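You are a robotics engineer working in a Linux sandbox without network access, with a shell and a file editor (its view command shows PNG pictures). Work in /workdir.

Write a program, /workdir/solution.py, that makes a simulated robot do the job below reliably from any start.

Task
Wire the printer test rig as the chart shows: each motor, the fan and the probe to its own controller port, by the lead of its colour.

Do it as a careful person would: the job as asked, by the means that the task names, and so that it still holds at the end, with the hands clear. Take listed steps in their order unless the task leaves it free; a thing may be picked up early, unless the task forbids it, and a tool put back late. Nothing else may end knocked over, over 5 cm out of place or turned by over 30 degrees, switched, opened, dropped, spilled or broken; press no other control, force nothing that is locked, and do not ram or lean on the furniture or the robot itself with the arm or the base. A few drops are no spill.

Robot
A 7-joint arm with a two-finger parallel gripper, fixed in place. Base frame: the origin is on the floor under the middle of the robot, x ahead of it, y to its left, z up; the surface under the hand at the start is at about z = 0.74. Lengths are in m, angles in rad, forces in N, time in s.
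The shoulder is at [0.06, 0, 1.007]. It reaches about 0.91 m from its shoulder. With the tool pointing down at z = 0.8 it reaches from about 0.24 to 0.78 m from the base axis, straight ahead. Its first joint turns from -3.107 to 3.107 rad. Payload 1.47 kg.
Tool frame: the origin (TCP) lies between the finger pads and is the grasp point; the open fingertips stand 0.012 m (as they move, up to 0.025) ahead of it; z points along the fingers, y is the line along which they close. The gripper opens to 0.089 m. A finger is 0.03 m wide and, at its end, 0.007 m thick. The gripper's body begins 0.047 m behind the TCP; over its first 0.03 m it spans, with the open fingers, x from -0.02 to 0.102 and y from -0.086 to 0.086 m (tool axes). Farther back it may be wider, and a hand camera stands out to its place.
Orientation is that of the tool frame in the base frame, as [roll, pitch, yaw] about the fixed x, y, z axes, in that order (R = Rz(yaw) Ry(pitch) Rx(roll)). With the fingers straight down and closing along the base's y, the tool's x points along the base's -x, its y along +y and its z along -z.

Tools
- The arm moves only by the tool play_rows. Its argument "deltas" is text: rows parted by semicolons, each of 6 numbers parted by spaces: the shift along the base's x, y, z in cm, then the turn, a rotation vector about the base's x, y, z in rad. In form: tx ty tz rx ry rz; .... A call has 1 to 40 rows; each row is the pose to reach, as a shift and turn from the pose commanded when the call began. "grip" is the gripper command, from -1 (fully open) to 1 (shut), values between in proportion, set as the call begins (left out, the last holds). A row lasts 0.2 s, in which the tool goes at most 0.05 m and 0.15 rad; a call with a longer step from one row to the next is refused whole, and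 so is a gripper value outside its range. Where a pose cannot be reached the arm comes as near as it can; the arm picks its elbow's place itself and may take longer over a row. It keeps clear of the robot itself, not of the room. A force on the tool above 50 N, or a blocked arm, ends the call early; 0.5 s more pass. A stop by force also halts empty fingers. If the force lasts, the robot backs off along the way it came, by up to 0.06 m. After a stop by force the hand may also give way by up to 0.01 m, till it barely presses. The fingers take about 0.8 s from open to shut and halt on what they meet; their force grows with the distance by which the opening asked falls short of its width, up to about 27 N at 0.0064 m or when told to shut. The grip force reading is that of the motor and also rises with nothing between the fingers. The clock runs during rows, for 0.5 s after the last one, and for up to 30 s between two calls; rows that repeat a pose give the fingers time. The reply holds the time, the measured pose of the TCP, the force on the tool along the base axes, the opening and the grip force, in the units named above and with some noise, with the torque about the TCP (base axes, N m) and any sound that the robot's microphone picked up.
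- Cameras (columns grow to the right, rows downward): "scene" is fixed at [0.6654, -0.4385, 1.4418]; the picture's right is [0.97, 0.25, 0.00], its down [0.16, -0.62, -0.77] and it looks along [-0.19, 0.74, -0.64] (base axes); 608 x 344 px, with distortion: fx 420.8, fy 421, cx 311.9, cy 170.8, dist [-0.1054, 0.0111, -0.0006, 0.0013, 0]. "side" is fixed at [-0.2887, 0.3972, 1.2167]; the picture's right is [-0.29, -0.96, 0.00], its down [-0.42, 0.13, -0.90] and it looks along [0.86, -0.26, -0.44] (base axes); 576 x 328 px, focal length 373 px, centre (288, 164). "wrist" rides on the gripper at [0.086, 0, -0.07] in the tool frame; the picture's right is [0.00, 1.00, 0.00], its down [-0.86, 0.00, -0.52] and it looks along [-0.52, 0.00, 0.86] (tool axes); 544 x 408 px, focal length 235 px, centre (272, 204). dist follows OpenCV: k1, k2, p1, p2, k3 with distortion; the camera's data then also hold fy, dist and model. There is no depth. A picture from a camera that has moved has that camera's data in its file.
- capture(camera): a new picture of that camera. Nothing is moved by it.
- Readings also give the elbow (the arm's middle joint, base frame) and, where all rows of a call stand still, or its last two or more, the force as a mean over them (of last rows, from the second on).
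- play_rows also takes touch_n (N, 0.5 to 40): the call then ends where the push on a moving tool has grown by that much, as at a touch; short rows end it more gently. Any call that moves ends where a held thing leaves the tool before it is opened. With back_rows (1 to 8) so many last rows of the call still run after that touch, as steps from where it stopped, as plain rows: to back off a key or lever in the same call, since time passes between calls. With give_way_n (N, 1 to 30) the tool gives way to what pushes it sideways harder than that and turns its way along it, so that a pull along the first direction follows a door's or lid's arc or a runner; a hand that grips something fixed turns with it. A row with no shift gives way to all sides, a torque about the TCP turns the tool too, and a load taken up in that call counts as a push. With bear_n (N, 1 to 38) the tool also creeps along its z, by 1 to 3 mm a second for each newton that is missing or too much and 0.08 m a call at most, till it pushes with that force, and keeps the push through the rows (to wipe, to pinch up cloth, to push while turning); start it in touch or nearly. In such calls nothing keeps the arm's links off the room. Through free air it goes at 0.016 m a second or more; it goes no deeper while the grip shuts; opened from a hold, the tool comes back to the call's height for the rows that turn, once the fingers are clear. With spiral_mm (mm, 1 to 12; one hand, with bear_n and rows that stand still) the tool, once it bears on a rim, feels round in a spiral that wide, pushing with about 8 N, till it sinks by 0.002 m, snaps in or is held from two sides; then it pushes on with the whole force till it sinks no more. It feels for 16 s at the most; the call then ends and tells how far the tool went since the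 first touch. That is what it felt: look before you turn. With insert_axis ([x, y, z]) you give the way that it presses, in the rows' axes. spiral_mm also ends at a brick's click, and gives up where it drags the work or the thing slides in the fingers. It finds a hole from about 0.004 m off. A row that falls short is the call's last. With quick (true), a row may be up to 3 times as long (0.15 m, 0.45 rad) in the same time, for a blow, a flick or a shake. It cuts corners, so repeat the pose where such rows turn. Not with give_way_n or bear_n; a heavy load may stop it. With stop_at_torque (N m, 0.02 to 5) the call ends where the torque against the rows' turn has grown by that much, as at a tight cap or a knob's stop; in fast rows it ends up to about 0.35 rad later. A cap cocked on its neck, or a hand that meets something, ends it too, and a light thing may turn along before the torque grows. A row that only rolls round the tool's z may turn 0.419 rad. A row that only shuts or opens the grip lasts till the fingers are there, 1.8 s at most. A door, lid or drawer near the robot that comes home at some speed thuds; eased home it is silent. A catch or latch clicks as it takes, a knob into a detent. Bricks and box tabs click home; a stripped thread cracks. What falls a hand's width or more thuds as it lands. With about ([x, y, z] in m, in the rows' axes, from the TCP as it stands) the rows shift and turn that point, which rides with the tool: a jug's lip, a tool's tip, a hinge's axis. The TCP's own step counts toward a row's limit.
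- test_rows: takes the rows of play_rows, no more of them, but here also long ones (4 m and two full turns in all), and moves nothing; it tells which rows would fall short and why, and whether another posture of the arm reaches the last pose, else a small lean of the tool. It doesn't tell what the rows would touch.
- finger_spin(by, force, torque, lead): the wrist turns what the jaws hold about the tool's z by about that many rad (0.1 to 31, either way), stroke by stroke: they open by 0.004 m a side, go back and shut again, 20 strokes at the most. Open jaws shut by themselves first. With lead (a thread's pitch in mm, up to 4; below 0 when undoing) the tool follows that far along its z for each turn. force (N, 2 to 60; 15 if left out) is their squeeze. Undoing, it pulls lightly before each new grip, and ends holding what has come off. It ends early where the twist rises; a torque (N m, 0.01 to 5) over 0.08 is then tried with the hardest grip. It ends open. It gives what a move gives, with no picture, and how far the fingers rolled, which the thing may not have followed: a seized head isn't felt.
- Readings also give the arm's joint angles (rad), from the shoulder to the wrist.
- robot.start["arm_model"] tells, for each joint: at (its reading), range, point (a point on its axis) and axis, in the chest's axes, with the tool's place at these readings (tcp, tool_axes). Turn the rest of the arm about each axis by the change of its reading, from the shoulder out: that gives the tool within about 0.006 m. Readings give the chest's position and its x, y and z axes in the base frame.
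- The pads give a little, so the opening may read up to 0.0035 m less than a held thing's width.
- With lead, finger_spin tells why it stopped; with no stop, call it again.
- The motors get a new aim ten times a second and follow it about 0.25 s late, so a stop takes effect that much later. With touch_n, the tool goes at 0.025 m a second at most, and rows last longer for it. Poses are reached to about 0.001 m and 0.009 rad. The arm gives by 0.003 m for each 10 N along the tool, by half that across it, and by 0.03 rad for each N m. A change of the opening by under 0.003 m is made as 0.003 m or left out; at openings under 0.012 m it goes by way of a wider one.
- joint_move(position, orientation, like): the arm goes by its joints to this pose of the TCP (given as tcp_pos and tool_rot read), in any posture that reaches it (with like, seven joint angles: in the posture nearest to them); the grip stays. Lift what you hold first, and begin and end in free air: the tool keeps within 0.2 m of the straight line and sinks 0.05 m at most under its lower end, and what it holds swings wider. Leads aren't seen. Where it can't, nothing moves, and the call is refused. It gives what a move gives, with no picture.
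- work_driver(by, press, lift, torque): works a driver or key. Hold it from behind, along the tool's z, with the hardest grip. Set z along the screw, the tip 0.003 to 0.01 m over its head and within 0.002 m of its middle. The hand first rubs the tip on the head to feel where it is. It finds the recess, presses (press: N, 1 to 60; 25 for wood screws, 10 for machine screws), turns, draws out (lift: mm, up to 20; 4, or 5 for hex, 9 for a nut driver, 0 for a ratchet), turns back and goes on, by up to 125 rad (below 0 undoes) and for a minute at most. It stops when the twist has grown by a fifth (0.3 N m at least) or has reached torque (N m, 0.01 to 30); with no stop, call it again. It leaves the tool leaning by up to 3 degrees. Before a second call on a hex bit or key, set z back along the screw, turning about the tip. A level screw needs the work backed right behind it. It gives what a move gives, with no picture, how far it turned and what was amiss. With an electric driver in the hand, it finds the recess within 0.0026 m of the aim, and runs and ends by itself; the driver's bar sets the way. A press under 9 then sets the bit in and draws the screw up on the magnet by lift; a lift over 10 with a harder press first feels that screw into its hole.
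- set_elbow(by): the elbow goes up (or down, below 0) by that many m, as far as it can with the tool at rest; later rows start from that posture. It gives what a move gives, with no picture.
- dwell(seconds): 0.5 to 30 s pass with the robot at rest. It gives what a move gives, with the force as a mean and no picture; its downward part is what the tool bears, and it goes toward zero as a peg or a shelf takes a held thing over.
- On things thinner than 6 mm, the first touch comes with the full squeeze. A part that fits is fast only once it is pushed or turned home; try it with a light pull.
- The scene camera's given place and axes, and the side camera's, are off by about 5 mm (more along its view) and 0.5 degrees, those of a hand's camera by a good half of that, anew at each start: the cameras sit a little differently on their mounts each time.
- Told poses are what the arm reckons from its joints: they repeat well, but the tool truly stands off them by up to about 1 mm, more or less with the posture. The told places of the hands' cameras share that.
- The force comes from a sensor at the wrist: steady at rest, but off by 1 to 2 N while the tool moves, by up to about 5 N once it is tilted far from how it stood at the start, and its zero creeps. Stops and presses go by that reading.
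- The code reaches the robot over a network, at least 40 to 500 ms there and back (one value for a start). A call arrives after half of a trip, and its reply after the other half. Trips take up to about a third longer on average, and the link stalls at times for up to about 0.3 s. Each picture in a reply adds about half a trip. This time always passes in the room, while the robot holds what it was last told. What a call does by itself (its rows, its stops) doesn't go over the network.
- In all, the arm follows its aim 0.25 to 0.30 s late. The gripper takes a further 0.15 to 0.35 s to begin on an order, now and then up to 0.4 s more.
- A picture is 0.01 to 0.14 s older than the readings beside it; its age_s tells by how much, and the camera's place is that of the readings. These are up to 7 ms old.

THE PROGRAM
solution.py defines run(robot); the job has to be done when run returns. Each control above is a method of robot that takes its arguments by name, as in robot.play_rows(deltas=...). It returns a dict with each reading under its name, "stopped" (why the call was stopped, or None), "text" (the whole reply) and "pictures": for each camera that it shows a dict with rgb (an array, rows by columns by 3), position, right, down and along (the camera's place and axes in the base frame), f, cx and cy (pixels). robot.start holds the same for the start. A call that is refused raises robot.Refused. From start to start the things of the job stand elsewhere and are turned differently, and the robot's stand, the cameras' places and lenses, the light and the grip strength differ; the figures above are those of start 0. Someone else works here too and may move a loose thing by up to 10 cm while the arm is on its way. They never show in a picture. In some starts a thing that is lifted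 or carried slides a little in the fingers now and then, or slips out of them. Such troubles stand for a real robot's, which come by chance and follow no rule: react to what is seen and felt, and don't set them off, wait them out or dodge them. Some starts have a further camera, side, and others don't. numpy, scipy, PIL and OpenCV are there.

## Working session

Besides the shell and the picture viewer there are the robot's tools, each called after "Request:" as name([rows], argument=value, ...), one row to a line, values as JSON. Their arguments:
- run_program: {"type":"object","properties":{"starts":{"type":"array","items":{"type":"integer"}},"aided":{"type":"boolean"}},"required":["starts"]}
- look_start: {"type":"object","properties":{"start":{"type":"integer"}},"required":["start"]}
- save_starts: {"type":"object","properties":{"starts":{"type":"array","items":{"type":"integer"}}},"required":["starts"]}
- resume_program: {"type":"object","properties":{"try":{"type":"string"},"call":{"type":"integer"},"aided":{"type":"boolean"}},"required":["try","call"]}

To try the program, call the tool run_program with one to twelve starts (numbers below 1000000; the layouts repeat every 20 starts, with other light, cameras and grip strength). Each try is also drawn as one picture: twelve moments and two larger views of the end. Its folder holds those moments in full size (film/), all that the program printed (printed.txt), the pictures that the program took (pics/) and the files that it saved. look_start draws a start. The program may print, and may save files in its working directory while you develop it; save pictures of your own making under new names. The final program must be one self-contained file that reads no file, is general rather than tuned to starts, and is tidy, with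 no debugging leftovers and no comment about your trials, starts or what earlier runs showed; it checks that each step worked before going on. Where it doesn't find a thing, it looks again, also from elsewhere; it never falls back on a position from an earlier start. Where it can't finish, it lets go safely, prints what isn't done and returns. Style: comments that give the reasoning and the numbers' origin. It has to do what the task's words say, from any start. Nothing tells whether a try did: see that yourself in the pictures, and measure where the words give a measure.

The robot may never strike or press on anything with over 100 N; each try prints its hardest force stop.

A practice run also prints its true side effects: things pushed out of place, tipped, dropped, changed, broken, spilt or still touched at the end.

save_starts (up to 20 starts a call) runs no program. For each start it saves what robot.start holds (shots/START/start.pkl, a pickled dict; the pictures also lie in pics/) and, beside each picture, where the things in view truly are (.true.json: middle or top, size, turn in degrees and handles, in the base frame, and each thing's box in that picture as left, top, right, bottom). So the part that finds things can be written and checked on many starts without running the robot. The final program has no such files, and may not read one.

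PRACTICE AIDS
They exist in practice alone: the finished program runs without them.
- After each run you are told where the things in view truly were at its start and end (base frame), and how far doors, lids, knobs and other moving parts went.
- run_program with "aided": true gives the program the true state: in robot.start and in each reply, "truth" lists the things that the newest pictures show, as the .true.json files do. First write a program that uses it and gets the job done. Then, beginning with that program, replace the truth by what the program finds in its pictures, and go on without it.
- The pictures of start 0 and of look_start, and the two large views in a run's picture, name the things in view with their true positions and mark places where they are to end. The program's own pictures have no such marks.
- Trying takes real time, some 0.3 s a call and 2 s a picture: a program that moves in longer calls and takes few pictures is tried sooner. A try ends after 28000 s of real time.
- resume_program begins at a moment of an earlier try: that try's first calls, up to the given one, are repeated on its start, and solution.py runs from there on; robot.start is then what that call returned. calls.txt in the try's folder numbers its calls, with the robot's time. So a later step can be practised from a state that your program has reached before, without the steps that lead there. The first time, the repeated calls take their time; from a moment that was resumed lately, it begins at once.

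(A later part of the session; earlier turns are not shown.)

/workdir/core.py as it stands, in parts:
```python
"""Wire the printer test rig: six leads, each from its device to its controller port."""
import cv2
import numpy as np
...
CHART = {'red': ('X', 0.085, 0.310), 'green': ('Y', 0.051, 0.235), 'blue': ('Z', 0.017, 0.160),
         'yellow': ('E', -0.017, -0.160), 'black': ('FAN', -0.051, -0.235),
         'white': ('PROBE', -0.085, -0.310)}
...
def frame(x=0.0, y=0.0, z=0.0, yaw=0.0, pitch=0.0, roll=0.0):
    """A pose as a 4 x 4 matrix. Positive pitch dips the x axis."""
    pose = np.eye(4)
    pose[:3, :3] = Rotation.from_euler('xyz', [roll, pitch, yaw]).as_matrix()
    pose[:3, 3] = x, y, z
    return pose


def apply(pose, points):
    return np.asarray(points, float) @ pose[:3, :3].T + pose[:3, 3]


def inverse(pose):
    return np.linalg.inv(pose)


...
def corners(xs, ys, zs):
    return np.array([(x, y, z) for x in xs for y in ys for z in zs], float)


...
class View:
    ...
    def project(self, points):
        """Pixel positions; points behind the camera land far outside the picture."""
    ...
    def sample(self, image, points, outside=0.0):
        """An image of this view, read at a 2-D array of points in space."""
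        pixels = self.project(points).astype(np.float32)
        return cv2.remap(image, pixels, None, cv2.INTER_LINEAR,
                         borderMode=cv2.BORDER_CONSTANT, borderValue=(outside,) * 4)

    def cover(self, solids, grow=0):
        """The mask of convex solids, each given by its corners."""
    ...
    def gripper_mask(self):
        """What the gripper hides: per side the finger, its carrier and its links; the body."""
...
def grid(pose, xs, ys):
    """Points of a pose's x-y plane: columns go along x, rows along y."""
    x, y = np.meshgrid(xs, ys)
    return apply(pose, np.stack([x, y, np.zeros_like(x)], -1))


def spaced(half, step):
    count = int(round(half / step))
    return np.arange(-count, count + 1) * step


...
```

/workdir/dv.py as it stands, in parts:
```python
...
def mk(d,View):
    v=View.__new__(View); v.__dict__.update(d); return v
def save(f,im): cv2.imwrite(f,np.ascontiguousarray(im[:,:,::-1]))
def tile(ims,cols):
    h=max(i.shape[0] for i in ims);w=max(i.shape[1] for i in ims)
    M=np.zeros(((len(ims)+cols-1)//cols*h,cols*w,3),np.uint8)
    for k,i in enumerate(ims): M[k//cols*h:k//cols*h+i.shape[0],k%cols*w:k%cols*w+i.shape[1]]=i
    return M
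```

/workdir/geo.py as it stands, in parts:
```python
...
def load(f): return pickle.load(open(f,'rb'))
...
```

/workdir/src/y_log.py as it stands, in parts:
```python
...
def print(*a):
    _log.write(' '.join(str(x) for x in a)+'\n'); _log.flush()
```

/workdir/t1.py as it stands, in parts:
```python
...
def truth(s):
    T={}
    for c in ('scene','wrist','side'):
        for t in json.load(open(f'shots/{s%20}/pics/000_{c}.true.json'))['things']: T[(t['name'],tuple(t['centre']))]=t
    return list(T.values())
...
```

View /workdir/v/a.png

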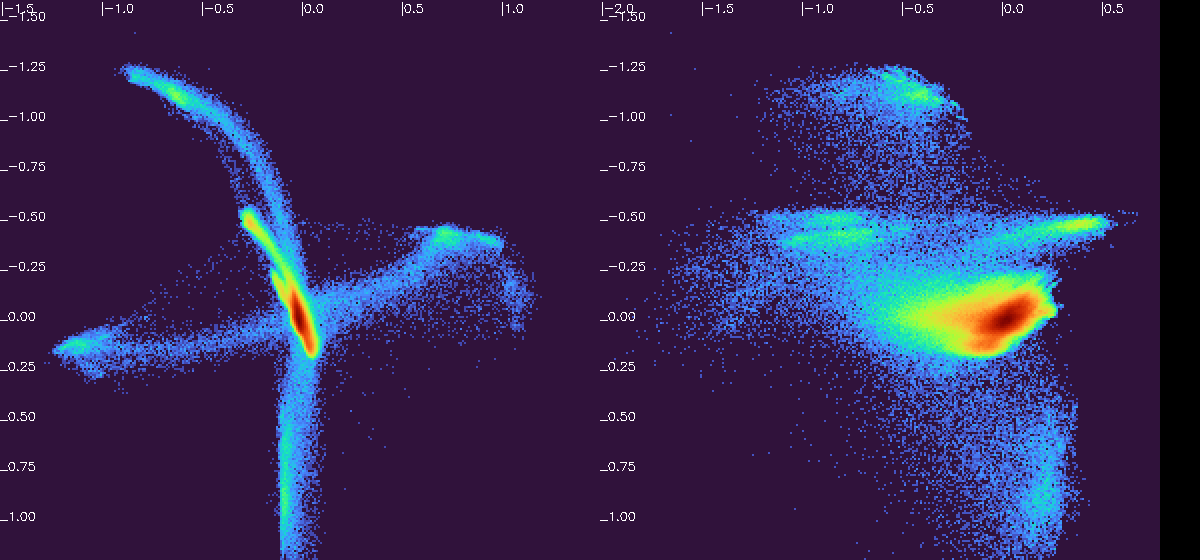

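```bash
cd /workdir && cat > src/e_leads.py <<'E'
# ---------------------------------------------------------------------------- the leads

# Plug frame: origin in the middle of the body's front, x toward the nose, z up.
# Per lead: the body's length, width and height, the nose's length and width, and the length
# and the root radius of the sleeve that guards the cable.
Shape = namedtuple('Shape', 'length width height nose nose_width sleeve sleeve_radius')
SHAPE = dict.fromkeys(CHART, Shape(0.027, 0.015, 0.012, 0.012, 0.012, 0.010, 0.0035))
SHAPE['black'] = Shape(0.026, 0.012, 0.012, 0.010, 0.0055, 0.010, 0.0035)
SHAPE['white'] = Shape(0.022, 0.011, 0.011, 0.014, 0.0035, 0.010, 0.0035)
CABLE_RADIUS = 0.002


def ramp(value, low, high):
    """0 at low and 1 at high, which may lie either way round."""
    return np.clip((value - low) / (high - low), 0, 1)


def lead_colours(view, rig):
    """For each lead, how much each pixel is of its colour (0 to 1); also 'wood'.

    Colours are taken as log ratios to the bench's own, which cancels light and colour cast.
    Each ramp straddles the half-way point between the wood's cluster and the lead's.
    """
    image = cv2.GaussianBlur(view.rgb.astype(np.float32), (0, 0), 0.6) + 8
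    bench = view.cover([apply(rig, corners((-0.3, -0.005), (-0.45, 0.45), (0,)))])
    bench &= ~view.gripper_mask()
    wood = np.median(image[bench] if bench.sum() > 5000 else image[:200].reshape(-1, 3), 0)
    red, light, blue = np.moveaxis(np.log(image / wood), -1, 0)
    reddish, bluish = red - light, blue - light
    plain = ramp(abs(reddish + 0.15), 0.45, 0.25) * ramp(bluish, 0.75, 0.6)
    return {'red': ramp(reddish, 0.2, 0.45),
            'green': ramp(reddish, -0.35, -0.65) * ramp(bluish, 0.5, 0.3),
            'blue': ramp(bluish, 0.58, 0.82),
            'yellow': ramp(bluish, -0.18, -0.38) * ramp(abs(reddish + 0.05), 0.35, 0.2),
            'white': plain * ramp(bluish, 0.17, 0.35) * ramp(light, -0.55, -0.3),
            'black': plain * ramp(light - 1.2 * np.minimum(bluish, 0.35), -0.75, -1.15),
            'wood': ramp(bluish, 0.33, 0.23) * ramp(bluish, -0.33, -0.23)
            * ramp(abs(reddish), 0.33, 0.23) * ramp(light, -1.2, -0.9)}


def ring(x, radius):
    turns = np.arange(8) * np.pi / 4
    return np.column_stack([np.full(8, x), radius * np.cos(turns), radius * np.sin(turns)])


def plug_solids(shape, stub=0.008):
    """What has the lead's colour, as convex pieces: body, sleeve and the first of the cable."""
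    root, end = -shape.length, -shape.length - shape.sleeve
    body = corners((root, 0), (-shape.width / 2, shape.width / 2),
                   (-shape.height / 2, shape.height / 2))
    return [body, np.vstack([ring(root, shape.sleeve_radius), ring(end, 0.0026)]),
            np.vstack([ring(end, CABLE_RADIUS), ring(end - stub, CABLE_RADIUS)])]


class Outline:
    """Scores poses of a plug by how much of its colour their outline takes in."""
    FINE = 3        # outlines are drawn on pixels this many times finer

    def __init__(self, view, evidence, around, solids):
        self.view, self.solids = view, solids
        box = view.project(around + corners(*[(-0.045, 0.045)] * 2, (-0.012, 0.012)))
        size = np.array(evidence.shape[::-1])
        self.corner = np.clip(np.floor(box.min(0)), 0, size - 2).astype(int)
        far = np.clip(np.ceil(box.max(0)), self.corner + 2, size).astype(int)
        crop = evidence[self.corner[1]:far[1], self.corner[0]:far[0]].astype(np.float32)
        self.evidence = cv2.resize(crop, None, fx=self.FINE, fy=self.FINE)
        # Sums are given in mm2 at the plug, so that near and far views can be compared.
        depth = apply(inverse(view.pose), around)[2]
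        self.unit = (1000 * depth / view.focal[0] / self.FINE) ** 2

    def mask(self, pose, solids):
        mask = np.zeros(self.evidence.shape, np.uint8)
        for solid in solids:
            fine = (self.view.project(apply(pose, solid)) - self.corner + 0.5) * self.FINE - 0.5
            hull = cv2.convexHull(np.round(16 * np.clip(fine, -9999, 9999)).astype(np.int32))
            cv2.fillConvexPoly(mask, hull, 1, shift=4)
        return mask

    def score(self, pose):
        return self.unit * float(self.evidence[self.mask(pose, self.solids) > 0].sum())

    def share(self, pose, solids):
        """The mean evidence within some of the pieces."""
        return cv2.mean(self.evidence, self.mask(pose, solids))[0]


def climb(score, start, steps, rounds=4):
    """Pattern search: try each coordinate's step both ways, and halve the steps when stuck."""
    best, steps = np.array(start, float), np.array(steps, float)
    top = score(best)
    for _ in range(rounds):
        for _ in range(12):
            before = top
            for shift in np.vstack([np.diag(steps), -np.diag(steps)]):
                value = score(best + shift)
                if value > top:
                    best, top = best + shift, value
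            if top == before:
                break
        steps /= 2
    return best, top


E
sed -i 's/^import cv2$/from collections import namedtuple\n\nimport cv2/' src/a_model.py
cat src/a_model.py src/b_arm.py src/c_view.py src/d_rig.py src/e_leads.py > core.py
cat > t2.py <<'E'
from t1 import *
ims=[]
for s,run in((5,6),(12,6),(14,7),(27,7),(16,7)):
    D=pickle.load(open(f'runs/00{run}_start{s}/data.pkl','rb')); V=[mk(d,View) for d in D['views'][3:]]; C=[lead_colours(v,D['rig']) for v in V]
    T=truth(s); items=[]
    for col in('blue','black'):
        t=[t for t in T if t['name']==col+' plug'][0]; items.append((col,frame(*t['centre'],np.radians(t['yaw']+90))@frame(0.0075)))
    c=np.array([t for t in T if t['name']=='white lead'][0]['corners']); c=c[np.argsort(apply(inverse(D['rig']),c)[:,0])]
    h=np.arctan2(*(c[2:].mean(0)-c[:2].mean(0))[1::-1]); items.append(('white',frame(*c[3][:2],0.746,h)@frame(0.03)))
    for col,P in items:
        O=[]
        for v,cc in zip(V,C):
            pts=v.project(apply(P,corners((-.045,.005),(-.01,.01),(0,))))
            if pts.min()>3 and pts[:,0].max()<540 and pts[:,1].max()<250: O.append(Outline(v,(2*cc[col]-1)*~v.gripper_mask(),apply(P,(-0.018,0,0)),None))
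        if not O: continue
        def sc(x):
            sh=SHAPE[col]._replace(length=x[3],width=x[4],height=x[5],sleeve=x[6],sleeve_radius=x[7]); t=0
            for o in O: o.solids=plug_solids(sh); t+=o.score(P@frame(x[0],x[1],(x[5]-0.012)/2,x[2]))
            return t
        s0=SHAPE[col]; x,top=climb(sc,[0,0,0,s0.length,s0.width,s0.height,s0.sleeve,s0.sleeve_radius],[.002,.002,.05,.001,.0005,.0005,.001,.0003]); sc(x)
        print(s,col,len(O),(x*1000).round(1))
        o=min(O,key=lambda o:abs(o.view.project(P[:3,3])[0]-272)); Q=P@frame(x[0],x[1],(x[5]-0.012)/2,x[2])
        im=o.view.sample(o.view.rgb,grid(Q@frame(roll=np.pi),np.arange(-0.05,0.025,0.0002),spaced(0.015,0.0002))).copy()
        for k in range(-10,5): cv2.line(im,(250+k*25,0),(250+k*25,8 if k else 20),(255,255,255))
        ims.append(im)
save('v/a.png',tile(ims,4))
E
python3 t2.py
```

```text
5 blue 2 [-1.5  2.  12.5 25.2 13.9 10.9 29.   2.8]
5 black 2 [-1.   2.  12.5 25.2 10.3 10.3 30.5  2.1]
12 blue 2 [-0.8 -0.5 -6.2 25.4 14.1 11.1 20.9  3.6]
14 blue 2 [ -1.5  -1.  -12.5  25.6  14.7   9.6  29.5   2.7]
27 blue 3 [-1.   1.5  6.3 25.6 14.6  9.2 26.5  2.9]
27 white 2 [ 3.   3.  50.  27.8 11.2 11.  31.   2.4]
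16 black 2 [-1.  -0.2  0.  25.4 10.8  9.8 28.6  2.9]
16 white 2 [ 2.8 -0.5  6.2 25.9 11.7 11.  31.1  3.3]
```

View /workdir/v/a.png

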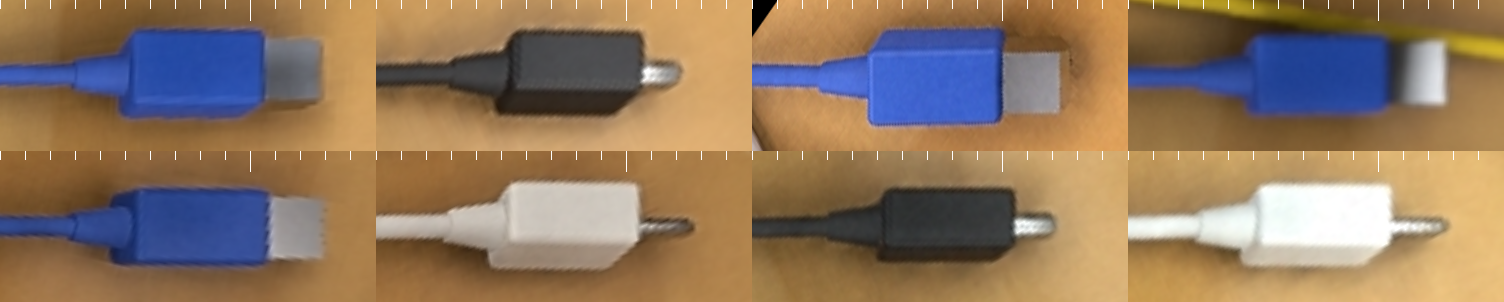

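```bash
cd /workdir; ls; ls src runs; cat src/a_model.py src/b_arm.py
```

```text
ba0.py
core.py
dv.py
geo.py
kin0.py
lib0.py
loc0.py
mont.py
pics
pk.py
rigs.pkl
runs
shots
solution.py
src
start0
t1.py
t2.py
v
runs:
002_start3
003_start3
004_start23
004_start3
005_start3
006_start0
006_start12
006_start14
006_start16
006_start2
006_start4
006_start5
006_start9
007_start0
007_start14
007_start16
007_start27

src:
a_model.py
b_arm.py
c_view.py
d_rig.py
e_leads.py
g_job0.py
y_log.py
z_collect.py
"""Wire the printer test rig: six leads, each from its device to its controller port."""
from collections import namedtuple

import cv2
import numpy as np
from scipy.optimize import least_squares
from scipy.spatial.transform import Rotation

# ---------------------------------------------------------------------------- the things
# Lengths are in m. Those of the rig and the plugs are measured in rectified close-ups.
# Rig frame: origin on the bench under the middle of the controller's front, x into the
# sockets, y to the left, z up. All seven fronts lie in the plane x = 0.

# The chart, line by line: lead -> (name, y of its controller port, y of its device).
CHART = {'red': ('X', 0.085, 0.310), 'green': ('Y', 0.051, 0.235), 'blue': ('Z', 0.017, 0.160),
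         'yellow': ('E', -0.017, -0.160), 'black': ('FAN', -0.051, -0.235),
         'white': ('PROBE', -0.085, -0.310)}
# How the labels' colour bars look (sRGB); matching is blind to gain and offset.
BAR = {'red': (175, 35, 35), 'green': (45, 135, 65), 'blue': (45, 75, 175),
       'yellow': (215, 175, 40), 'black': (35, 35, 35), 'white': (225, 225, 220)}
ROUND_HOLE = {'black': 0.0061, 'white': 0.0041}     # diameters; the others are oblong
SOCKETS = [(colour, end) for colour in CHART for end in ('port', 'device')]
SOCKET_Z, FRONT_LABEL_Z, RIG_TOP, TOP_LABEL_X = 0.026, 0.0108, 0.0424, 0.0147
BENCH_Z = 0.74                                      # as told; refined by sight and touch

# Tool frame: where the nearly shut fingers end, and how wide and thick they are there.
TIP_Z, FINGER_HALF, FINGER_THICK, FULL_OPEN = 0.025, 0.015, 0.007, 0.089


def socket_y(socket):
    colour, end = socket
    return CHART[colour][1 if end == 'port' else 2]


class Trouble(Exception):
    """A step did not work; the text says what was seen or felt."""


# ---------------------------------------------------------------------------- geometry

def frame(x=0.0, y=0.0, z=0.0, yaw=0.0, pitch=0.0, roll=0.0):
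    """A pose as a 4 x 4 matrix. Positive pitch dips the x axis."""
    pose = np.eye(4)
    pose[:3, :3] = Rotation.from_euler('xyz', [roll, pitch, yaw]).as_matrix()
    pose[:3, 3] = x, y, z
    return pose


def apply(pose, points):
    return np.asarray(points, float) @ pose[:3, :3].T + pose[:3, 3]


def inverse(pose):
    return np.linalg.inv(pose)


def raised(pose, by):
    return frame(z=by) @ pose


def wrap(angle):
    return (angle + np.pi) % (2 * np.pi) - np.pi


def yaw_of(pose):
    """The heading of a pose's x axis, from its y axis, so that pitch does not enter."""
    return np.arctan2(-pose[0, 1], pose[1, 1])


def turn_between(a, b):
    return Rotation.from_matrix(b[:3, :3] @ a[:3, :3].T).as_rotvec()


def hand(lean=0.0):
    """The tool with fingers down and camera behind; lean tips the fingers forward."""
    return frame(pitch=np.pi - lean)


def corners(xs, ys, zs):
    return np.array([(x, y, z) for x in xs for y in ys for z in zs], float)


# ---------------------------------------------------------------------------- the arm

class Arm:
    """Moves by poses in the base frame and keeps the latest readings."""

    def __init__(self, robot):
        self.robot = robot
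        self.state = robot.start
        model = robot.start['arm_model']
        joints = np.array(model['point'])
        self.shoulder = joints[1] + robot.start['chest position']
        # Joint 6 lies wrist_back behind the TCP and wrist_side off the tool's axis.
        along = np.array(model['tool_axes'][2])
        to_wrist = joints[5] - model['tcp']
        self.wrist_back = -to_wrist @ along
        self.wrist_side = np.linalg.norm(to_wrist + self.wrist_back * along)
        self.stretch = (np.linalg.norm(joints[3] - joints[1])
                        + np.linalg.norm(joints[5] - joints[3]))
        self.park_spot = self.pose[:3, 3].copy()

    @property
    def pose(self):
        roll, pitch, yaw = self.state['tool_rot']
        return frame(*self.state['tcp_pos'], yaw, pitch, roll)

    @property
    def opening(self):
        return self.state['gripper_width']

    @property
    def force(self):
        return np.array(self.state['wrist_force'], float)

    def slack(self, pose):
        """How much farther out the wrist could go at this pose of the tool."""
        along = pose[:3, 2]
        wrist = pose[:3, 3] - self.wrist_back * along - self.shoulder
        ahead = wrist @ along
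        aside = np.linalg.norm(wrist - ahead * along) - self.wrist_side
        return self.stretch - np.hypot(ahead, aside)

    def twist(self, pose):
        """The hand's heading against the direction in which the arm reaches out."""
        x, y = pose[:2, 3] - self.shoulder[:2]
        return wrap(yaw_of(pose) - np.arctan2(y, x))

    def _row(self, target, share=1.0):
        here = self.pose
        row = np.r_[100 * (target[:3, 3] - here[:3, 3]), turn_between(here, target)] * share
        return ' '.join('%.5f' % value for value in row)

    def move(self, target, stride=0.04, rest=1, opening=None, **options):
        """Go straight to a pose, by at most stride a row; returns why it stopped, if it did."""
        here = self.pose
        steps = max(np.linalg.norm(target[:3, 3] - here[:3, 3]) / stride,
                    np.linalg.norm(turn_between(here, target)) / 0.12)
        steps = int(np.clip(np.ceil(steps), 1, 40 - rest))
        rows = [self._row(target, min(1.0, k / steps)) for k in range(1, steps + rest + 1)]
        if opening is not None:
            options['grip'] = float(np.clip(1 - 2 * opening / FULL_OPEN, -1, 1))
        self.state = self.robot.play_rows(deltas='; '.join(rows), **options)
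        return self.state['stopped']

    def grip(self, opening):
        """Set the fingers; five rows cover their delay and their travel."""
        self.move(self.pose, rest=4, opening=opening)

    def settle(self, target, within=0.0003):
        """A move ends up to 1 mm off its aim, so make up for what the readings show."""
        for _ in range(3):
            if np.linalg.norm(target[:3, 3] - self.pose[:3, 3]) < within:
                break
            self.move(target)

    def can_follow(self, path):
        reply = self.robot.test_rows(deltas='; '.join(self._row(pose) for pose in path))
        return 'would fall short' not in reply

    def change_posture(self, side):
        """Take a plain posture, elbow up, from which the hand turns left (1) or right (-1).

        Joint 7 meets its two limits just where the hand points away from the shoulder, so
        to get from one side of that heading to the other it has to go the long way round.
        """
        x, y = self.park_spot[:2] - self.shoulder[:2]
        bearing = np.arctan2(y, x)
        # 0.36 m out and 0.33 m up: joint_move's 0.2 m of play stays short of the chart.
        spot = apply(frame(*self.shoulder[:2], BENCH_Z + 0.33, bearing), (0.36, 0, 0))
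        wound = np.sign(self.state['joint angles'][6])
        self.move(raised(self.pose, 0.06))
        self.move(frame(*spot, bearing + wound * max(abs(self.twist(self.pose)), 1.0)) @ hand())
        try:
            self.state = self.robot.joint_move(
                position=[float(value) for value in spot],
                orientation=[np.pi, 0.0, float(wrap(bearing + side + np.pi))],
                like=[float(bearing), -0.3, 0.0, 2.0, 0.0, 1.45, side * (np.pi - 1.0)])
        except self.robot.Refused:
            for twist in (wound * 2.4, side * 2.4, side * 1.0):
                self.move(frame(*spot, bearing + twist) @ hand())

    def prepare(self, path):
        """Bring the arm into a posture from which it can follow the path; says if it can."""
        if min(self.slack(pose) for pose in path) < 0:
            return False
        if self.can_follow(path):
            return True
        twists = [self.twist(pose) for pose in path]
        side = 1 if min(twists) + max(twists) > 0 else -1
        for attempt in (side, -side):
            self.change_posture(attempt)
            if self.can_follow(path):
                return True
        return False

    def travel(self, target, **options):
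        """Go to a pose in free air, in whichever posture reaches it; says if it got there."""
        if not self.prepare([target]):
            return False
        stopped = self.move(target, **options)
        if stopped:
            raise Trouble('stopped in free air: %s' % stopped)
        return True
```

```bash
cd /workdir; cat src/c_view.py src/d_rig.py
```

```text
# ---------------------------------------------------------------------------- pictures

class View:
    """One picture and its camera. `fix` corrects the told place of the camera."""

    def __init__(self, picture, fix=None, mount=None, opening=None):
        self.rgb = np.ascontiguousarray(picture['rgb'])
        self.told = np.eye(4)
        axes = np.column_stack([picture['right'], picture['down'], picture['along']])
        self.told[:3, :3] = Rotation.from_matrix(axes).as_matrix()
        self.told[:3, 3] = picture['position']
        self.focal = np.array([picture['f'], picture.get('fy') or picture['f']])
        # The told centre counts from the picture's corner, arrays from the first pixel's middle.
        self.centre = np.array([picture['cx'], picture['cy']]) - 0.5
        self.dist = picture.get('dist')
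        self.fix = np.eye(4) if fix is None else fix
        self.tool = None if mount is None else self.told @ inverse(mount)
        self.opening = opening

    @property
    def pose(self):
        return self.told @ self.fix

    def project(self, points):
        """Pixel positions; points behind the camera land far outside the picture."""
        local = apply(inverse(self.pose), points)
        flat = np.clip(local[..., :2] / np.maximum(local[..., 2:], 1e-3), -20, 20)
        if self.dist is not None:
            # The radial terms suffice for a first fix; they hold out to about 45 degrees.
            square = np.minimum((flat ** 2).sum(-1, keepdims=True), 1.0)
            flat = flat * (1 + self.dist[0] * square + self.dist[1] * square ** 2)
        return self.centre + self.focal * flat

    def hit(self, pixels, z):
        """Where the rays through these pixels meet the level z (for the wrist camera)."""
        flat = (np.asarray(pixels, float) - self.centre) / self.focal
        rays = np.concatenate([flat, np.ones_like(flat[..., :1])], -1) @ self.pose[:3, :3].T
        reach = (z - self.pose[2, 3]) / np.minimum(rays[..., 2:], -1e-3)
        return self.pose[:3, 3] + rays * reach

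    def sample(self, image, points, outside=0.0):
        """An image of this view, read at a 2-D array of points in space."""
        pixels = self.project(points).astype(np.float32)
        return cv2.remap(image, pixels, None, cv2.INTER_LINEAR,
                         borderMode=cv2.BORDER_CONSTANT, borderValue=(outside,) * 4)

    def cover(self, solids, grow=0):
        """The mask of convex solids, each given by its corners."""
        mask = np.zeros(self.rgb.shape[:2], np.uint8)
        for solid in solids:
            hull = cv2.convexHull(np.round(16 * self.project(solid)).astype(np.int32))
            cv2.fillConvexPoly(mask, hull, 1, shift=4)
        if grow:
            mask = cv2.dilate(mask, np.ones((2 * grow + 1,) * 2, np.uint8))
        return mask > 0

    def gripper_mask(self):
        """What the gripper hides: per side the finger, its carrier and its links; the body."""
        if self.tool is None:
            return np.zeros(self.rgb.shape[:2], bool)
        inner = self.opening / 2
        # The tips swing back along an arc as the fingers open, by 13 mm in all.
        tip = TIP_Z - 0.013 * (max(self.opening - 0.015, 0) / 0.074) ** 2
        outlines = ([(0, 0), (0.007, 0), (0, 0.05), (0.010, 0.05)],
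                    [(0, 0.018), (0.012, 0.018), (0, 0.045), (0.015, 0.045)],
                    [(0, 0.043), (0.021, 0.043), (0, 0.085), (0.05, 0.085)])
        solids = [apply(self.tool, [(x, side * (inner + out), tip - back)
                                    for x in (-half, half) for out, back in outline])
                  for side in (1, -1) for outline, half in zip(outlines, (0.016, 0.016, 0.02))]
        mask = self.cover(solids, grow=2)
        mask[int(0.89 * len(mask)):] = True
        return mask


def grid(pose, xs, ys):
    """Points of a pose's x-y plane: columns go along x, rows along y."""
    x, y = np.meshgrid(xs, ys)
    return apply(pose, np.stack([x, y, np.zeros_like(x)], -1))


def spaced(half, step):
    count = int(round(half / step))
    return np.arange(-count, count + 1) * step


# ---------------------------------------------------------------------------- the rig

MARK_STEP = 0.0003      # grain of the rectified patches; about half a pixel in a close-up


def paint(kind, socket, x, y):
    """The look of a socket, its 'front' label or its 'top' label; x runs right, y down."""
    colour, end = socket
    image = np.empty(x.shape + (3,), np.float32)
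    image[:] = (65, 63, 64) if end == 'port' else (115, 112, 110)

    def box(width, height, down=0.0):
        return (abs(x) < width / 2) & (abs(y - down) < height / 2)

    if kind == 'hole':
        if colour in ROUND_HOLE:
            beyond = np.hypot(x, y) - ROUND_HOLE[colour] / 2
            rim, hole = beyond < 0.0008, beyond < 0
        else:
            rim, hole = box(0.0142, 0.0102), box(0.0126, 0.0086)
        image[rim], image[hole] = (135, 125, 115), (50, 38, 22)
        return image
    width, height = (0.026, 0.013) if kind == 'front' else (0.03 if end == 'port' else 0.04, 0.02)
    light = 0.85 if kind == 'front' else 1.0
    letters = len(CHART[colour][0])
    image[box(width, height)] = light * np.array((225, 222, 216))
    image[box(width, 0.28 * height, 0.36 * height)] = light * np.array(BAR[colour])
    # A grey block stands for the lettering.
    lettering = box(min(0.8 * width, 0.4 * height * letters), 0.38 * height, -0.15 * height)
    image[lettering] = light * 165
    return image


class Mark:
    """A socket or a label: where it is on the rig, and a template of it."""

    def __init__(self, kind, socket):
        self.kind, self.socket = kind, socket
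        y = socket_y(socket)
        if kind == 'top':
            self.pose = frame(TOP_LABEL_X, y, RIG_TOP, yaw=-np.pi / 2, roll=np.pi)
            half = (0.0165 if socket[1] == 'port' else 0.0225, 0.0125)
        else:
            z = SOCKET_Z if kind == 'hole' else FRONT_LABEL_Z
            self.pose = frame(0, y, z, yaw=-np.pi / 2, roll=-np.pi / 2)
            half = (0.0155, 0.0075) if kind == 'front' else (0.010, 0.007)
        self.xs, self.ys = spaced(half[0], MARK_STEP), spaced(half[1], MARK_STEP)
        x, y = np.meshgrid(self.xs, self.ys)
        shifts = np.array([-1, 0, 1]) * MARK_STEP / 3
        smooth = np.mean([paint(kind, socket, x + i, y + j) for i in shifts for j in shifts], 0)
        self.template = cv2.GaussianBlur(smooth, (0, 0), 1.7)

    def find(self, view, hidden, rig, margin):
        """The pixel at which the view shows this mark, or None."""
        pose = rig @ self.pose
        if view.sample(hidden, grid(pose, self.xs[::4], self.ys[::4]), 1.0).max() > 0.5:
            return None
        points = grid(pose, spaced(self.xs[-1] + margin, MARK_STEP),
                      spaced(self.ys[-1] + margin, MARK_STEP))
        patch = view.sample(view.rgb.astype(np.float32), points)
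        score = cv2.matchTemplate(patch, self.template, cv2.TM_CCOEFF_NORMED)
        row, column = np.unravel_index(score.argmax(), score.shape)
        inside = 0 < row < score.shape[0] - 1 and 0 < column < score.shape[1] - 1
        if not inside or score[row, column] < 0.8:      # true matches reach 0.85 to 0.98
            return None
        shift = [(index + summit(*line[index - 1:index + 2]) - len(line) // 2) * MARK_STEP
                 for index, line in ((column, score[row]), (row, score[:, column]))]
        return view.project(apply(pose, shift + [0.0]))


def summit(before, middle, after):
    """The top of the parabola through three neighbouring values, from the middle one."""
    return 0.5 * (before - after) / min(before - 2 * middle + after, -1e-9)


MARKS = [Mark(kind, socket) for kind in ('hole', 'front', 'top') for socket in SOCKETS]


def find_marks(view, rig, margin):
    hidden = view.gripper_mask().astype(np.float32)
    found = [(mark, mark.find(view, hidden, rig, margin)) for mark in MARKS]
    return [(mark, pixel) for mark, pixel in found if pixel is not None]


def spot_controller(view):
    """Search a picture for the controller's row of six top labels: (score, rig frame)."""
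    step, half = 0.003, 0.6

    def features(image):
        red, green, blue = np.moveaxis(image.astype(np.float32), -1, 0)
        return np.dstack([(red + green + blue) / 3, 2 * (red - green), 2 * (green - blue)])

    x, y = np.meshgrid(spaced(0.1065, step / 3), spaced(0.0135, step / 3))
    strip = np.zeros(x.shape + (3,), np.float32)
    nearest = np.argmin([abs(x + line[1]) for line in CHART.values()], 0)
    for index, (colour, line) in enumerate(CHART.items()):
        strip[nearest == index] = paint('top', (colour, 'port'), x + line[1], y)[nearest == index]
    strip = features(cv2.GaussianBlur(strip, (0, 0), 2.0)[1::3, 1::3])
    # Search round the place that the camera looks at, kept within the arm's ring of work.
    level = BENCH_Z + RIG_TOP
    aim = view.hit(view.centre, level)
    bearing = np.arctan2(aim[1], aim[0])
    middle = frame(z=level, yaw=bearing) @ frame(0.6)
    image = features(cv2.GaussianBlur(view.rgb, (0, 0), 0.6))
    ticks = spaced(half, step)
    best = (-1.0, None)
    for turn in np.radians(np.arange(-90, 91, 3)):      # the sockets face the robot's side
        plane = middle @ frame(yaw=turn - np.pi / 2, roll=np.pi)
        top = view.sample(image, grid(plane, ticks, ticks))
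        score = cv2.matchTemplate(top, strip, cv2.TM_CCOEFF_NORMED)
        row, column = np.unravel_index(score.argmax(), score.shape)
        if score[row, column] > best[0]:
            spot = apply(plane, (ticks[column + strip.shape[1] // 2],
                                 ticks[row + strip.shape[0] // 2], 0))
            best = (score[row, column],
                    frame(spot[0], spot[1], BENCH_Z, bearing + turn) @ frame(-TOP_LABEL_X))
    return best


def adjust(views, rig, fix, margin):
    """Fit the rig's pose and the wrist camera's true mounting to the marks in all views."""
    sightings = []
    for view in views:
        view.fix = fix
        found = find_marks(view, rig, margin)
        if found:
            sightings.append((view, np.array([mark.pose[:3, 3] for mark, _ in found]),
                              np.array([pixel for _, pixel in found])))
    count = sum(len(pixels) for _, _, pixels in sightings)
    if count < 5:
        raise Trouble('too few labels of the rig in sight')

    def misses(x):
        errors = []
        for view, points, pixels in sightings:
            view.fix = frame(*x[4:])
            errors.append((view.project(apply(frame(*x[:4]), points)) - pixels).ravel())
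        # What is told (bench height, mounting to 3 mm and 0.3 degrees) holds the rest in place.
        return np.concatenate(errors + [[(x[2] - BENCH_Z) / 0.005], x[4:7] / 0.003, x[7:] / 0.005])

    start = np.r_[rig[:3, 3], yaw_of(rig), fix[:3, 3],
                  Rotation.from_matrix(fix[:3, :3]).as_euler('xyz')[::-1]]
    x = least_squares(misses, start, loss='soft_l1', f_scale=0.5, x_scale=0.001).x
    miss = np.median(abs(misses(x)[:2 * count]))
    return frame(*x[:4]), frame(*x[4:]), count, miss
```

```bash
cd /workdir; cat src/e_leads.py src/g_job0.py src/y_log.py src/z_collect.py dv.py pk.py t1.py
```

```text
# ---------------------------------------------------------------------------- the leads

# Plug frame: origin in the middle of the body's front, x toward the nose, z up.
# Per lead: the body's length, width and height, the nose's length and width, and the length
# and the root radius of the sleeve that guards the cable.
Shape = namedtuple('Shape', 'length width height nose nose_width sleeve sleeve_radius')
SHAPE = dict.fromkeys(CHART, Shape(0.027, 0.015, 0.012, 0.012, 0.012, 0.010, 0.0035))
SHAPE['black'] = Shape(0.026, 0.012, 0.012, 0.010, 0.0055, 0.010, 0.0035)
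SHAPE['white'] = Shape(0.022, 0.011, 0.011, 0.014, 0.0035, 0.010, 0.0035)
CABLE_RADIUS = 0.002


def ramp(value, low, high):
    """0 at low and 1 at high, which may lie either way round."""
    return np.clip((value - low) / (high - low), 0, 1)


def lead_colours(view, rig):
    """For each lead, how much each pixel is of its colour (0 to 1); also 'wood'.

    Colours are taken as log ratios to the bench's own, which cancels light and colour cast.
    Each ramp straddles the half-way point between the wood's cluster and the lead's.
    """
    image = cv2.GaussianBlur(view.rgb.astype(np.float32), (0, 0), 0.6) + 8
    bench = view.cover([apply(rig, corners((-0.3, -0.005), (-0.45, 0.45), (0,)))])
    bench &= ~view.gripper_mask()
    wood = np.median(image[bench] if bench.sum() > 5000 else image[:200].reshape(-1, 3), 0)
    red, light, blue = np.moveaxis(np.log(image / wood), -1, 0)
    reddish, bluish = red - light, blue - light
    plain = ramp(abs(reddish + 0.15), 0.45, 0.25) * ramp(bluish, 0.75, 0.6)
    return {'red': ramp(reddish, 0.2, 0.45),
            'green': ramp(reddish, -0.35, -0.65) * ramp(bluish, 0.5, 0.3),
            'blue': ramp(bluish, 0.58, 0.82),
            'yellow': ramp(bluish, -0.18, -0.38) * ramp(abs(reddish + 0.05), 0.35, 0.2),
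            'white': plain * ramp(bluish, 0.17, 0.35) * ramp(light, -0.55, -0.3),
            'black': plain * ramp(light - 1.2 * np.minimum(bluish, 0.35), -0.75, -1.15),
            'wood': ramp(bluish, 0.33, 0.23) * ramp(bluish, -0.33, -0.23)
            * ramp(abs(reddish), 0.33, 0.23) * ramp(light, -1.2, -0.9)}


def ring(x, radius):
    turns = np.arange(8) * np.pi / 4
    return np.column_stack([np.full(8, x), radius * np.cos(turns), radius * np.sin(turns)])


def plug_solids(shape, stub=0.008):
    """What has the lead's colour, as convex pieces: body, sleeve and the first of the cable."""
    root, end = -shape.length, -shape.length - shape.sleeve
    body = corners((root, 0), (-shape.width / 2, shape.width / 2),
                   (-shape.height / 2, shape.height / 2))
    return [body, np.vstack([ring(root, shape.sleeve_radius), ring(end, 0.0026)]),
            np.vstack([ring(end, CABLE_RADIUS), ring(end - stub, CABLE_RADIUS)])]


class Outline:
    """Scores poses of a plug by how much of its colour their outline takes in."""
    FINE = 3        # outlines are drawn on pixels this many times finer

    def __init__(self, view, evidence, around, solids):
        self.view, self.solids = view, solids
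        box = view.project(around + corners(*[(-0.045, 0.045)] * 2, (-0.012, 0.012)))
        size = np.array(evidence.shape[::-1])
        self.corner = np.clip(np.floor(box.min(0)), 0, size - 2).astype(int)
        far = np.clip(np.ceil(box.max(0)), self.corner + 2, size).astype(int)
        crop = evidence[self.corner[1]:far[1], self.corner[0]:far[0]].astype(np.float32)
        self.evidence = cv2.resize(crop, None, fx=self.FINE, fy=self.FINE)
        # Sums are given in mm2 at the plug, so that near and far views can be compared.
        depth = apply(inverse(view.pose), around)[2]
        self.unit = (1000 * depth / view.focal[0] / self.FINE) ** 2

    def mask(self, pose, solids):
        mask = np.zeros(self.evidence.shape, np.uint8)
        for solid in solids:
            fine = (self.view.project(apply(pose, solid)) - self.corner + 0.5) * self.FINE - 0.5
            hull = cv2.convexHull(np.round(16 * np.clip(fine, -9999, 9999)).astype(np.int32))
            cv2.fillConvexPoly(mask, hull, 1, shift=4)
        return mask

    def score(self, pose):
        return self.unit * float(self.evidence[self.mask(pose, self.solids) > 0].sum())

    def share(self, pose, solids):
        """The mean evidence within some of the pieces."""
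        return cv2.mean(self.evidence, self.mask(pose, solids))[0]


def climb(score, start, steps, rounds=4):
    """Pattern search: try each coordinate's step both ways, and halve the steps when stuck."""
    best, steps = np.array(start, float), np.array(steps, float)
    top = score(best)
    for _ in range(rounds):
        for _ in range(12):
            before = top
            for shift in np.vstack([np.diag(steps), -np.diag(steps)]):
                value = score(best + shift)
                if value > top:
                    best, top = best + shift, value
            if top == before:
                break
        steps /= 2
    return best, top


class Job:
    def __init__(self, robot):
        self.robot = robot
        self.arm = Arm(robot)
        self.fix = np.eye(4)
        self.mount = inverse(self.arm.pose) @ View(robot.start['pictures']['wrist']).told
        self.rig = None

    def look(self):
        picture = self.robot.capture(camera='wrist')['pictures']['wrist']
        return View(picture, self.fix, self.mount, self.arm.opening)

    def leaning(self, spot, least=0.0):
        """The hand at this spot, tipped forward as far as its reach asks for."""
        for lean in np.arange(least, 0.6, 0.05):
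            if self.arm.slack(spot @ hand(lean)) > 0.012:
                break
        return spot @ hand(lean)

    def look_from(self, spot, lean=0.0):
        return self.look() if self.arm.travel(self.leaning(spot, lean)) else None

    def search_views(self):
        """The pictures at hand, then new ones from high up, ever farther to both sides."""
        for picture in self.robot.start['pictures'].values():
            yield View(picture)
        x, y = self.robot.start['tcp_pos'][:2]
        for swing in (0.0, 0.6, -0.6, 1.2, -1.2):
            view = self.look_from(frame(z=BENCH_Z + 0.35, yaw=np.arctan2(y, x) + swing) @ frame(0.45))
            if view:
                yield view

    def find_rig(self):
        self.arm.move(frame(z=max(0, BENCH_Z + 0.34 - self.arm.pose[2, 3])) @ self.arm.pose,
                      opening=FULL_OPEN)
        for view in self.search_views():
            score, guess = spot_controller(view)
            print('spot', round(score, 2), guess[:3, 3], yaw_of(guess))
            if score < 0.6:
                continue
            # Check it from above the height of the chart (0.29 m) before going any lower.
            view = self.look_from(guess @ frame(-0.16, 0, 0.34))
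            score, guess = spot_controller(view) if view else (0, None)
            print('check', round(score, 2), guess[:3, 3], yaw_of(guess))
            if score > 0.7:
                return guess
        raise Trouble('the controller is nowhere in sight')

    def measure_rig(self):
        self.rig = self.find_rig()
        self.arm.park_spot = apply(self.rig, (-0.2, 0, 0))
        views = [self.look_from(self.rig @ frame(-0.09, 0, 0.15))]
        for margin in (0.012, 0.005):
            self.rig, self.fix, count, miss = adjust(views, self.rig, self.fix, margin)
            print('first', count, miss, self.rig[:3, 3], yaw_of(self.rig))
        for x, y, z, yaw, lean in ((-0.05, 0, 0.095, 0.5, 0), (-0.06, 0.235, 0.095, 0, 0.35),
                                   (-0.06, 0.19, 0.11, 0, 0), (-0.06, 0, 0.095, 0, 0.45),
                                   (-0.05, 0, 0.095, -0.5, 0), (-0.06, -0.19, 0.11, 0, 0),
                                   (-0.06, -0.235, 0.095, 0, 0.35)):
            view = self.look_from(self.rig @ frame(x, y, z, yaw), lean)
            if view:
                views.append(view)
        for margin in (0.006, 0.003):
            self.rig, self.fix, count, miss = adjust(views, self.rig, self.fix, margin)
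            print('cal', len(views), count, miss, self.rig[:3, 3], yaw_of(self.rig), self.fix[:3, 3])
        self.views = views

_log=open('log.txt','w')
def print(*a):
    _log.write(' '.join(str(x) for x in a)+'\n'); _log.flush()

import pickle
np.set_printoptions(precision=4,suppress=True)
def run(robot):
    try: run2(robot)
    except Exception:
        import traceback; print(traceback.format_exc())
def run2(robot):
    j=Job(robot)
    cp=j.arm.change_posture
    def cp2(side):
        cp(side); print('posture',side,j.arm.state['joint angles'],j.arm.state['elbow'])
    j.arm.change_posture=cp2
    j.measure_rig()
    V=[]
    for y in (-0.26,0,0.26):
        V.append(j.look_from(j.rig@frame(-0.12,y,0.17),-0.15))
    for y in (0.3,0.18,0.06,-0.06,-0.18,-0.3):
        V.append(j.look_from(j.rig@frame(-0.09,y,0.075),0))
    print([v is not None for v in V],j.arm.state['joint angles'],j.arm.state['elbow'])
    pickle.dump(dict(rig=j.rig,fix=j.fix,cal=[v.__dict__ for v in j.views],views=[v.__dict__ for v in V if v]),open('data.pkl','wb'))
import pickle,numpy as np,cv2
np.set_printoptions(precision=4,suppress=True,linewidth=200)
def mk(d,View):
    v=View.__new__(View); v.__dict__.update(d); return v
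def save(f,im): cv2.imwrite(f,np.ascontiguousarray(im[:,:,::-1]))
def tile(ims,cols):
    h=max(i.shape[0] for i in ims);w=max(i.shape[1] for i in ims)
    M=np.zeros(((len(ims)+cols-1)//cols*h,cols*w,3),np.uint8)
    for k,i in enumerate(ims): M[k//cols*h:k//cols*h+i.shape[0],k%cols*w:k%cols*w+i.shape[1]]=i
    return M
import sys
from geo import *
# pk.py out cols scale crop(x0,y0,x1,y1 or -) pkl...
out,cols,sc,crop=sys.argv[1],int(sys.argv[2]),float(sys.argv[3]),sys.argv[4]
ims=[]
for f in sys.argv[5:]:
    im=load(f)['rgb'] if f.endswith('pkl') else cv2.imread(f)[:,:,::-1]
    if crop!='-':
        x0,y0,x1,y1=map(int,crop.split(',')); im=im[y0:y1,x0:x1]
    im=cv2.resize(np.ascontiguousarray(im),None,fx=sc,fy=sc,interpolation=cv2.INTER_CUBIC if sc>1 else cv2.INTER_AREA)
    cv2.putText(im,f.replace('runs/','').replace('pics/','')[-28:-4],(3,12),0,0.4,(255,255,0),1); ims.append(im)
h=max(i.shape[0] for i in ims);w=max(i.shape[1] for i in ims)
M=np.zeros(((len(ims)+cols-1)//cols*h,cols*w,3),np.uint8)
for k,i in enumerate(ims): M[k//cols*h:k//cols*h+i.shape[0],k%cols*w:k%cols*w+i.shape[1]]=i
save(out,M)
from dv import *
from core import *
import glob,json
def truth(s):
    T={}
    for c in ('scene','wrist','side'):
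        for t in json.load(open(f'shots/{s%20}/pics/000_{c}.true.json'))['things']: T[(t['name'],tuple(t['centre']))]=t
    return list(T.values())
if __name__=='__main__':
  F={}
  for f in sorted(glob.glob('runs/00[67]*/data.pkl')):
    s=int(f.split('start')[1].split('/')[0]); D=pickle.load(open(f,'rb'))
    for d in D['views']:
        v=mk(d,View); hid=v.gripper_mask(); im=cv2.GaussianBlur(v.rgb.astype(np.float32),(0,0),0.7)
        zone=v.cover([apply(D['rig'],corners((-0.2,-0.01),(-0.45,0.45),(0,)))])&~hid
        W=np.median(im[zone],0); L=np.log((im+8)/(W+8)); X=np.dstack([L[...,0]-L[...,1],L[...,1]-L[...,2],L[...,1]])
        F.setdefault('W',[]).append(W[None])
        bg=zone.copy()
        for t in truth(s):
            if 'plug' in t['name']:
                P=frame(*t['centre'],np.radians(t['yaw']+90))
                m=v.cover([apply(P,corners((-0.016,0.004),(-0.004,0.004),(-0.004,0.004)))])&~hid
                F.setdefault(t['name'],[]).append(X[m])
        F.setdefault('white',[]).append(X[zone&(X[...,1]<-0.35)&(X[...,2]>0)&(X[...,0]>-0.45)&(X[...,1]>-0.9)])
        F.setdefault('zone',[]).append(X[zone][::20])
  for k,v in F.items():
    v=np.vstack(v); print(k,len(v),*[np.percentile(v[:,i],[2,10,50,90,98]).round(2) for i in range(3)])
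  Z=np.vstack(F['zone']); ims=[]
  for i,j,r in((0,1,[[-1.5,1.5],[-1.6,1.2]]),(2,1,[[-2,0.8],[-1.6,1.2]])):
    H=np.log1p(np.histogram2d(Z[:,j],Z[:,i],[280,int((r[0][1]-r[0][0])*100)],r[::-1])[0]); im=cv2.applyColorMap((H/H.max()*255).astype(np.uint8),cv2.COLORMAP_TURBO)[:,:,::-1]
    im=cv2.resize(im,None,fx=2,fy=2,interpolation=0)
    for x in np.arange(r[0][0],r[0][1],.5): cv2.putText(im,'|%.1f'%x,(int((x-r[0][0])*200),12),0,.4,(255,255,255))
    for y in np.arange(-1.5,1.2,.25): cv2.putText(im,'_%.2f'%y,(0,int((y+1.6)*200)),0,.4,(255,255,255))
    ims.append(im)
  save('v/a.png',tile(ims,2))
```

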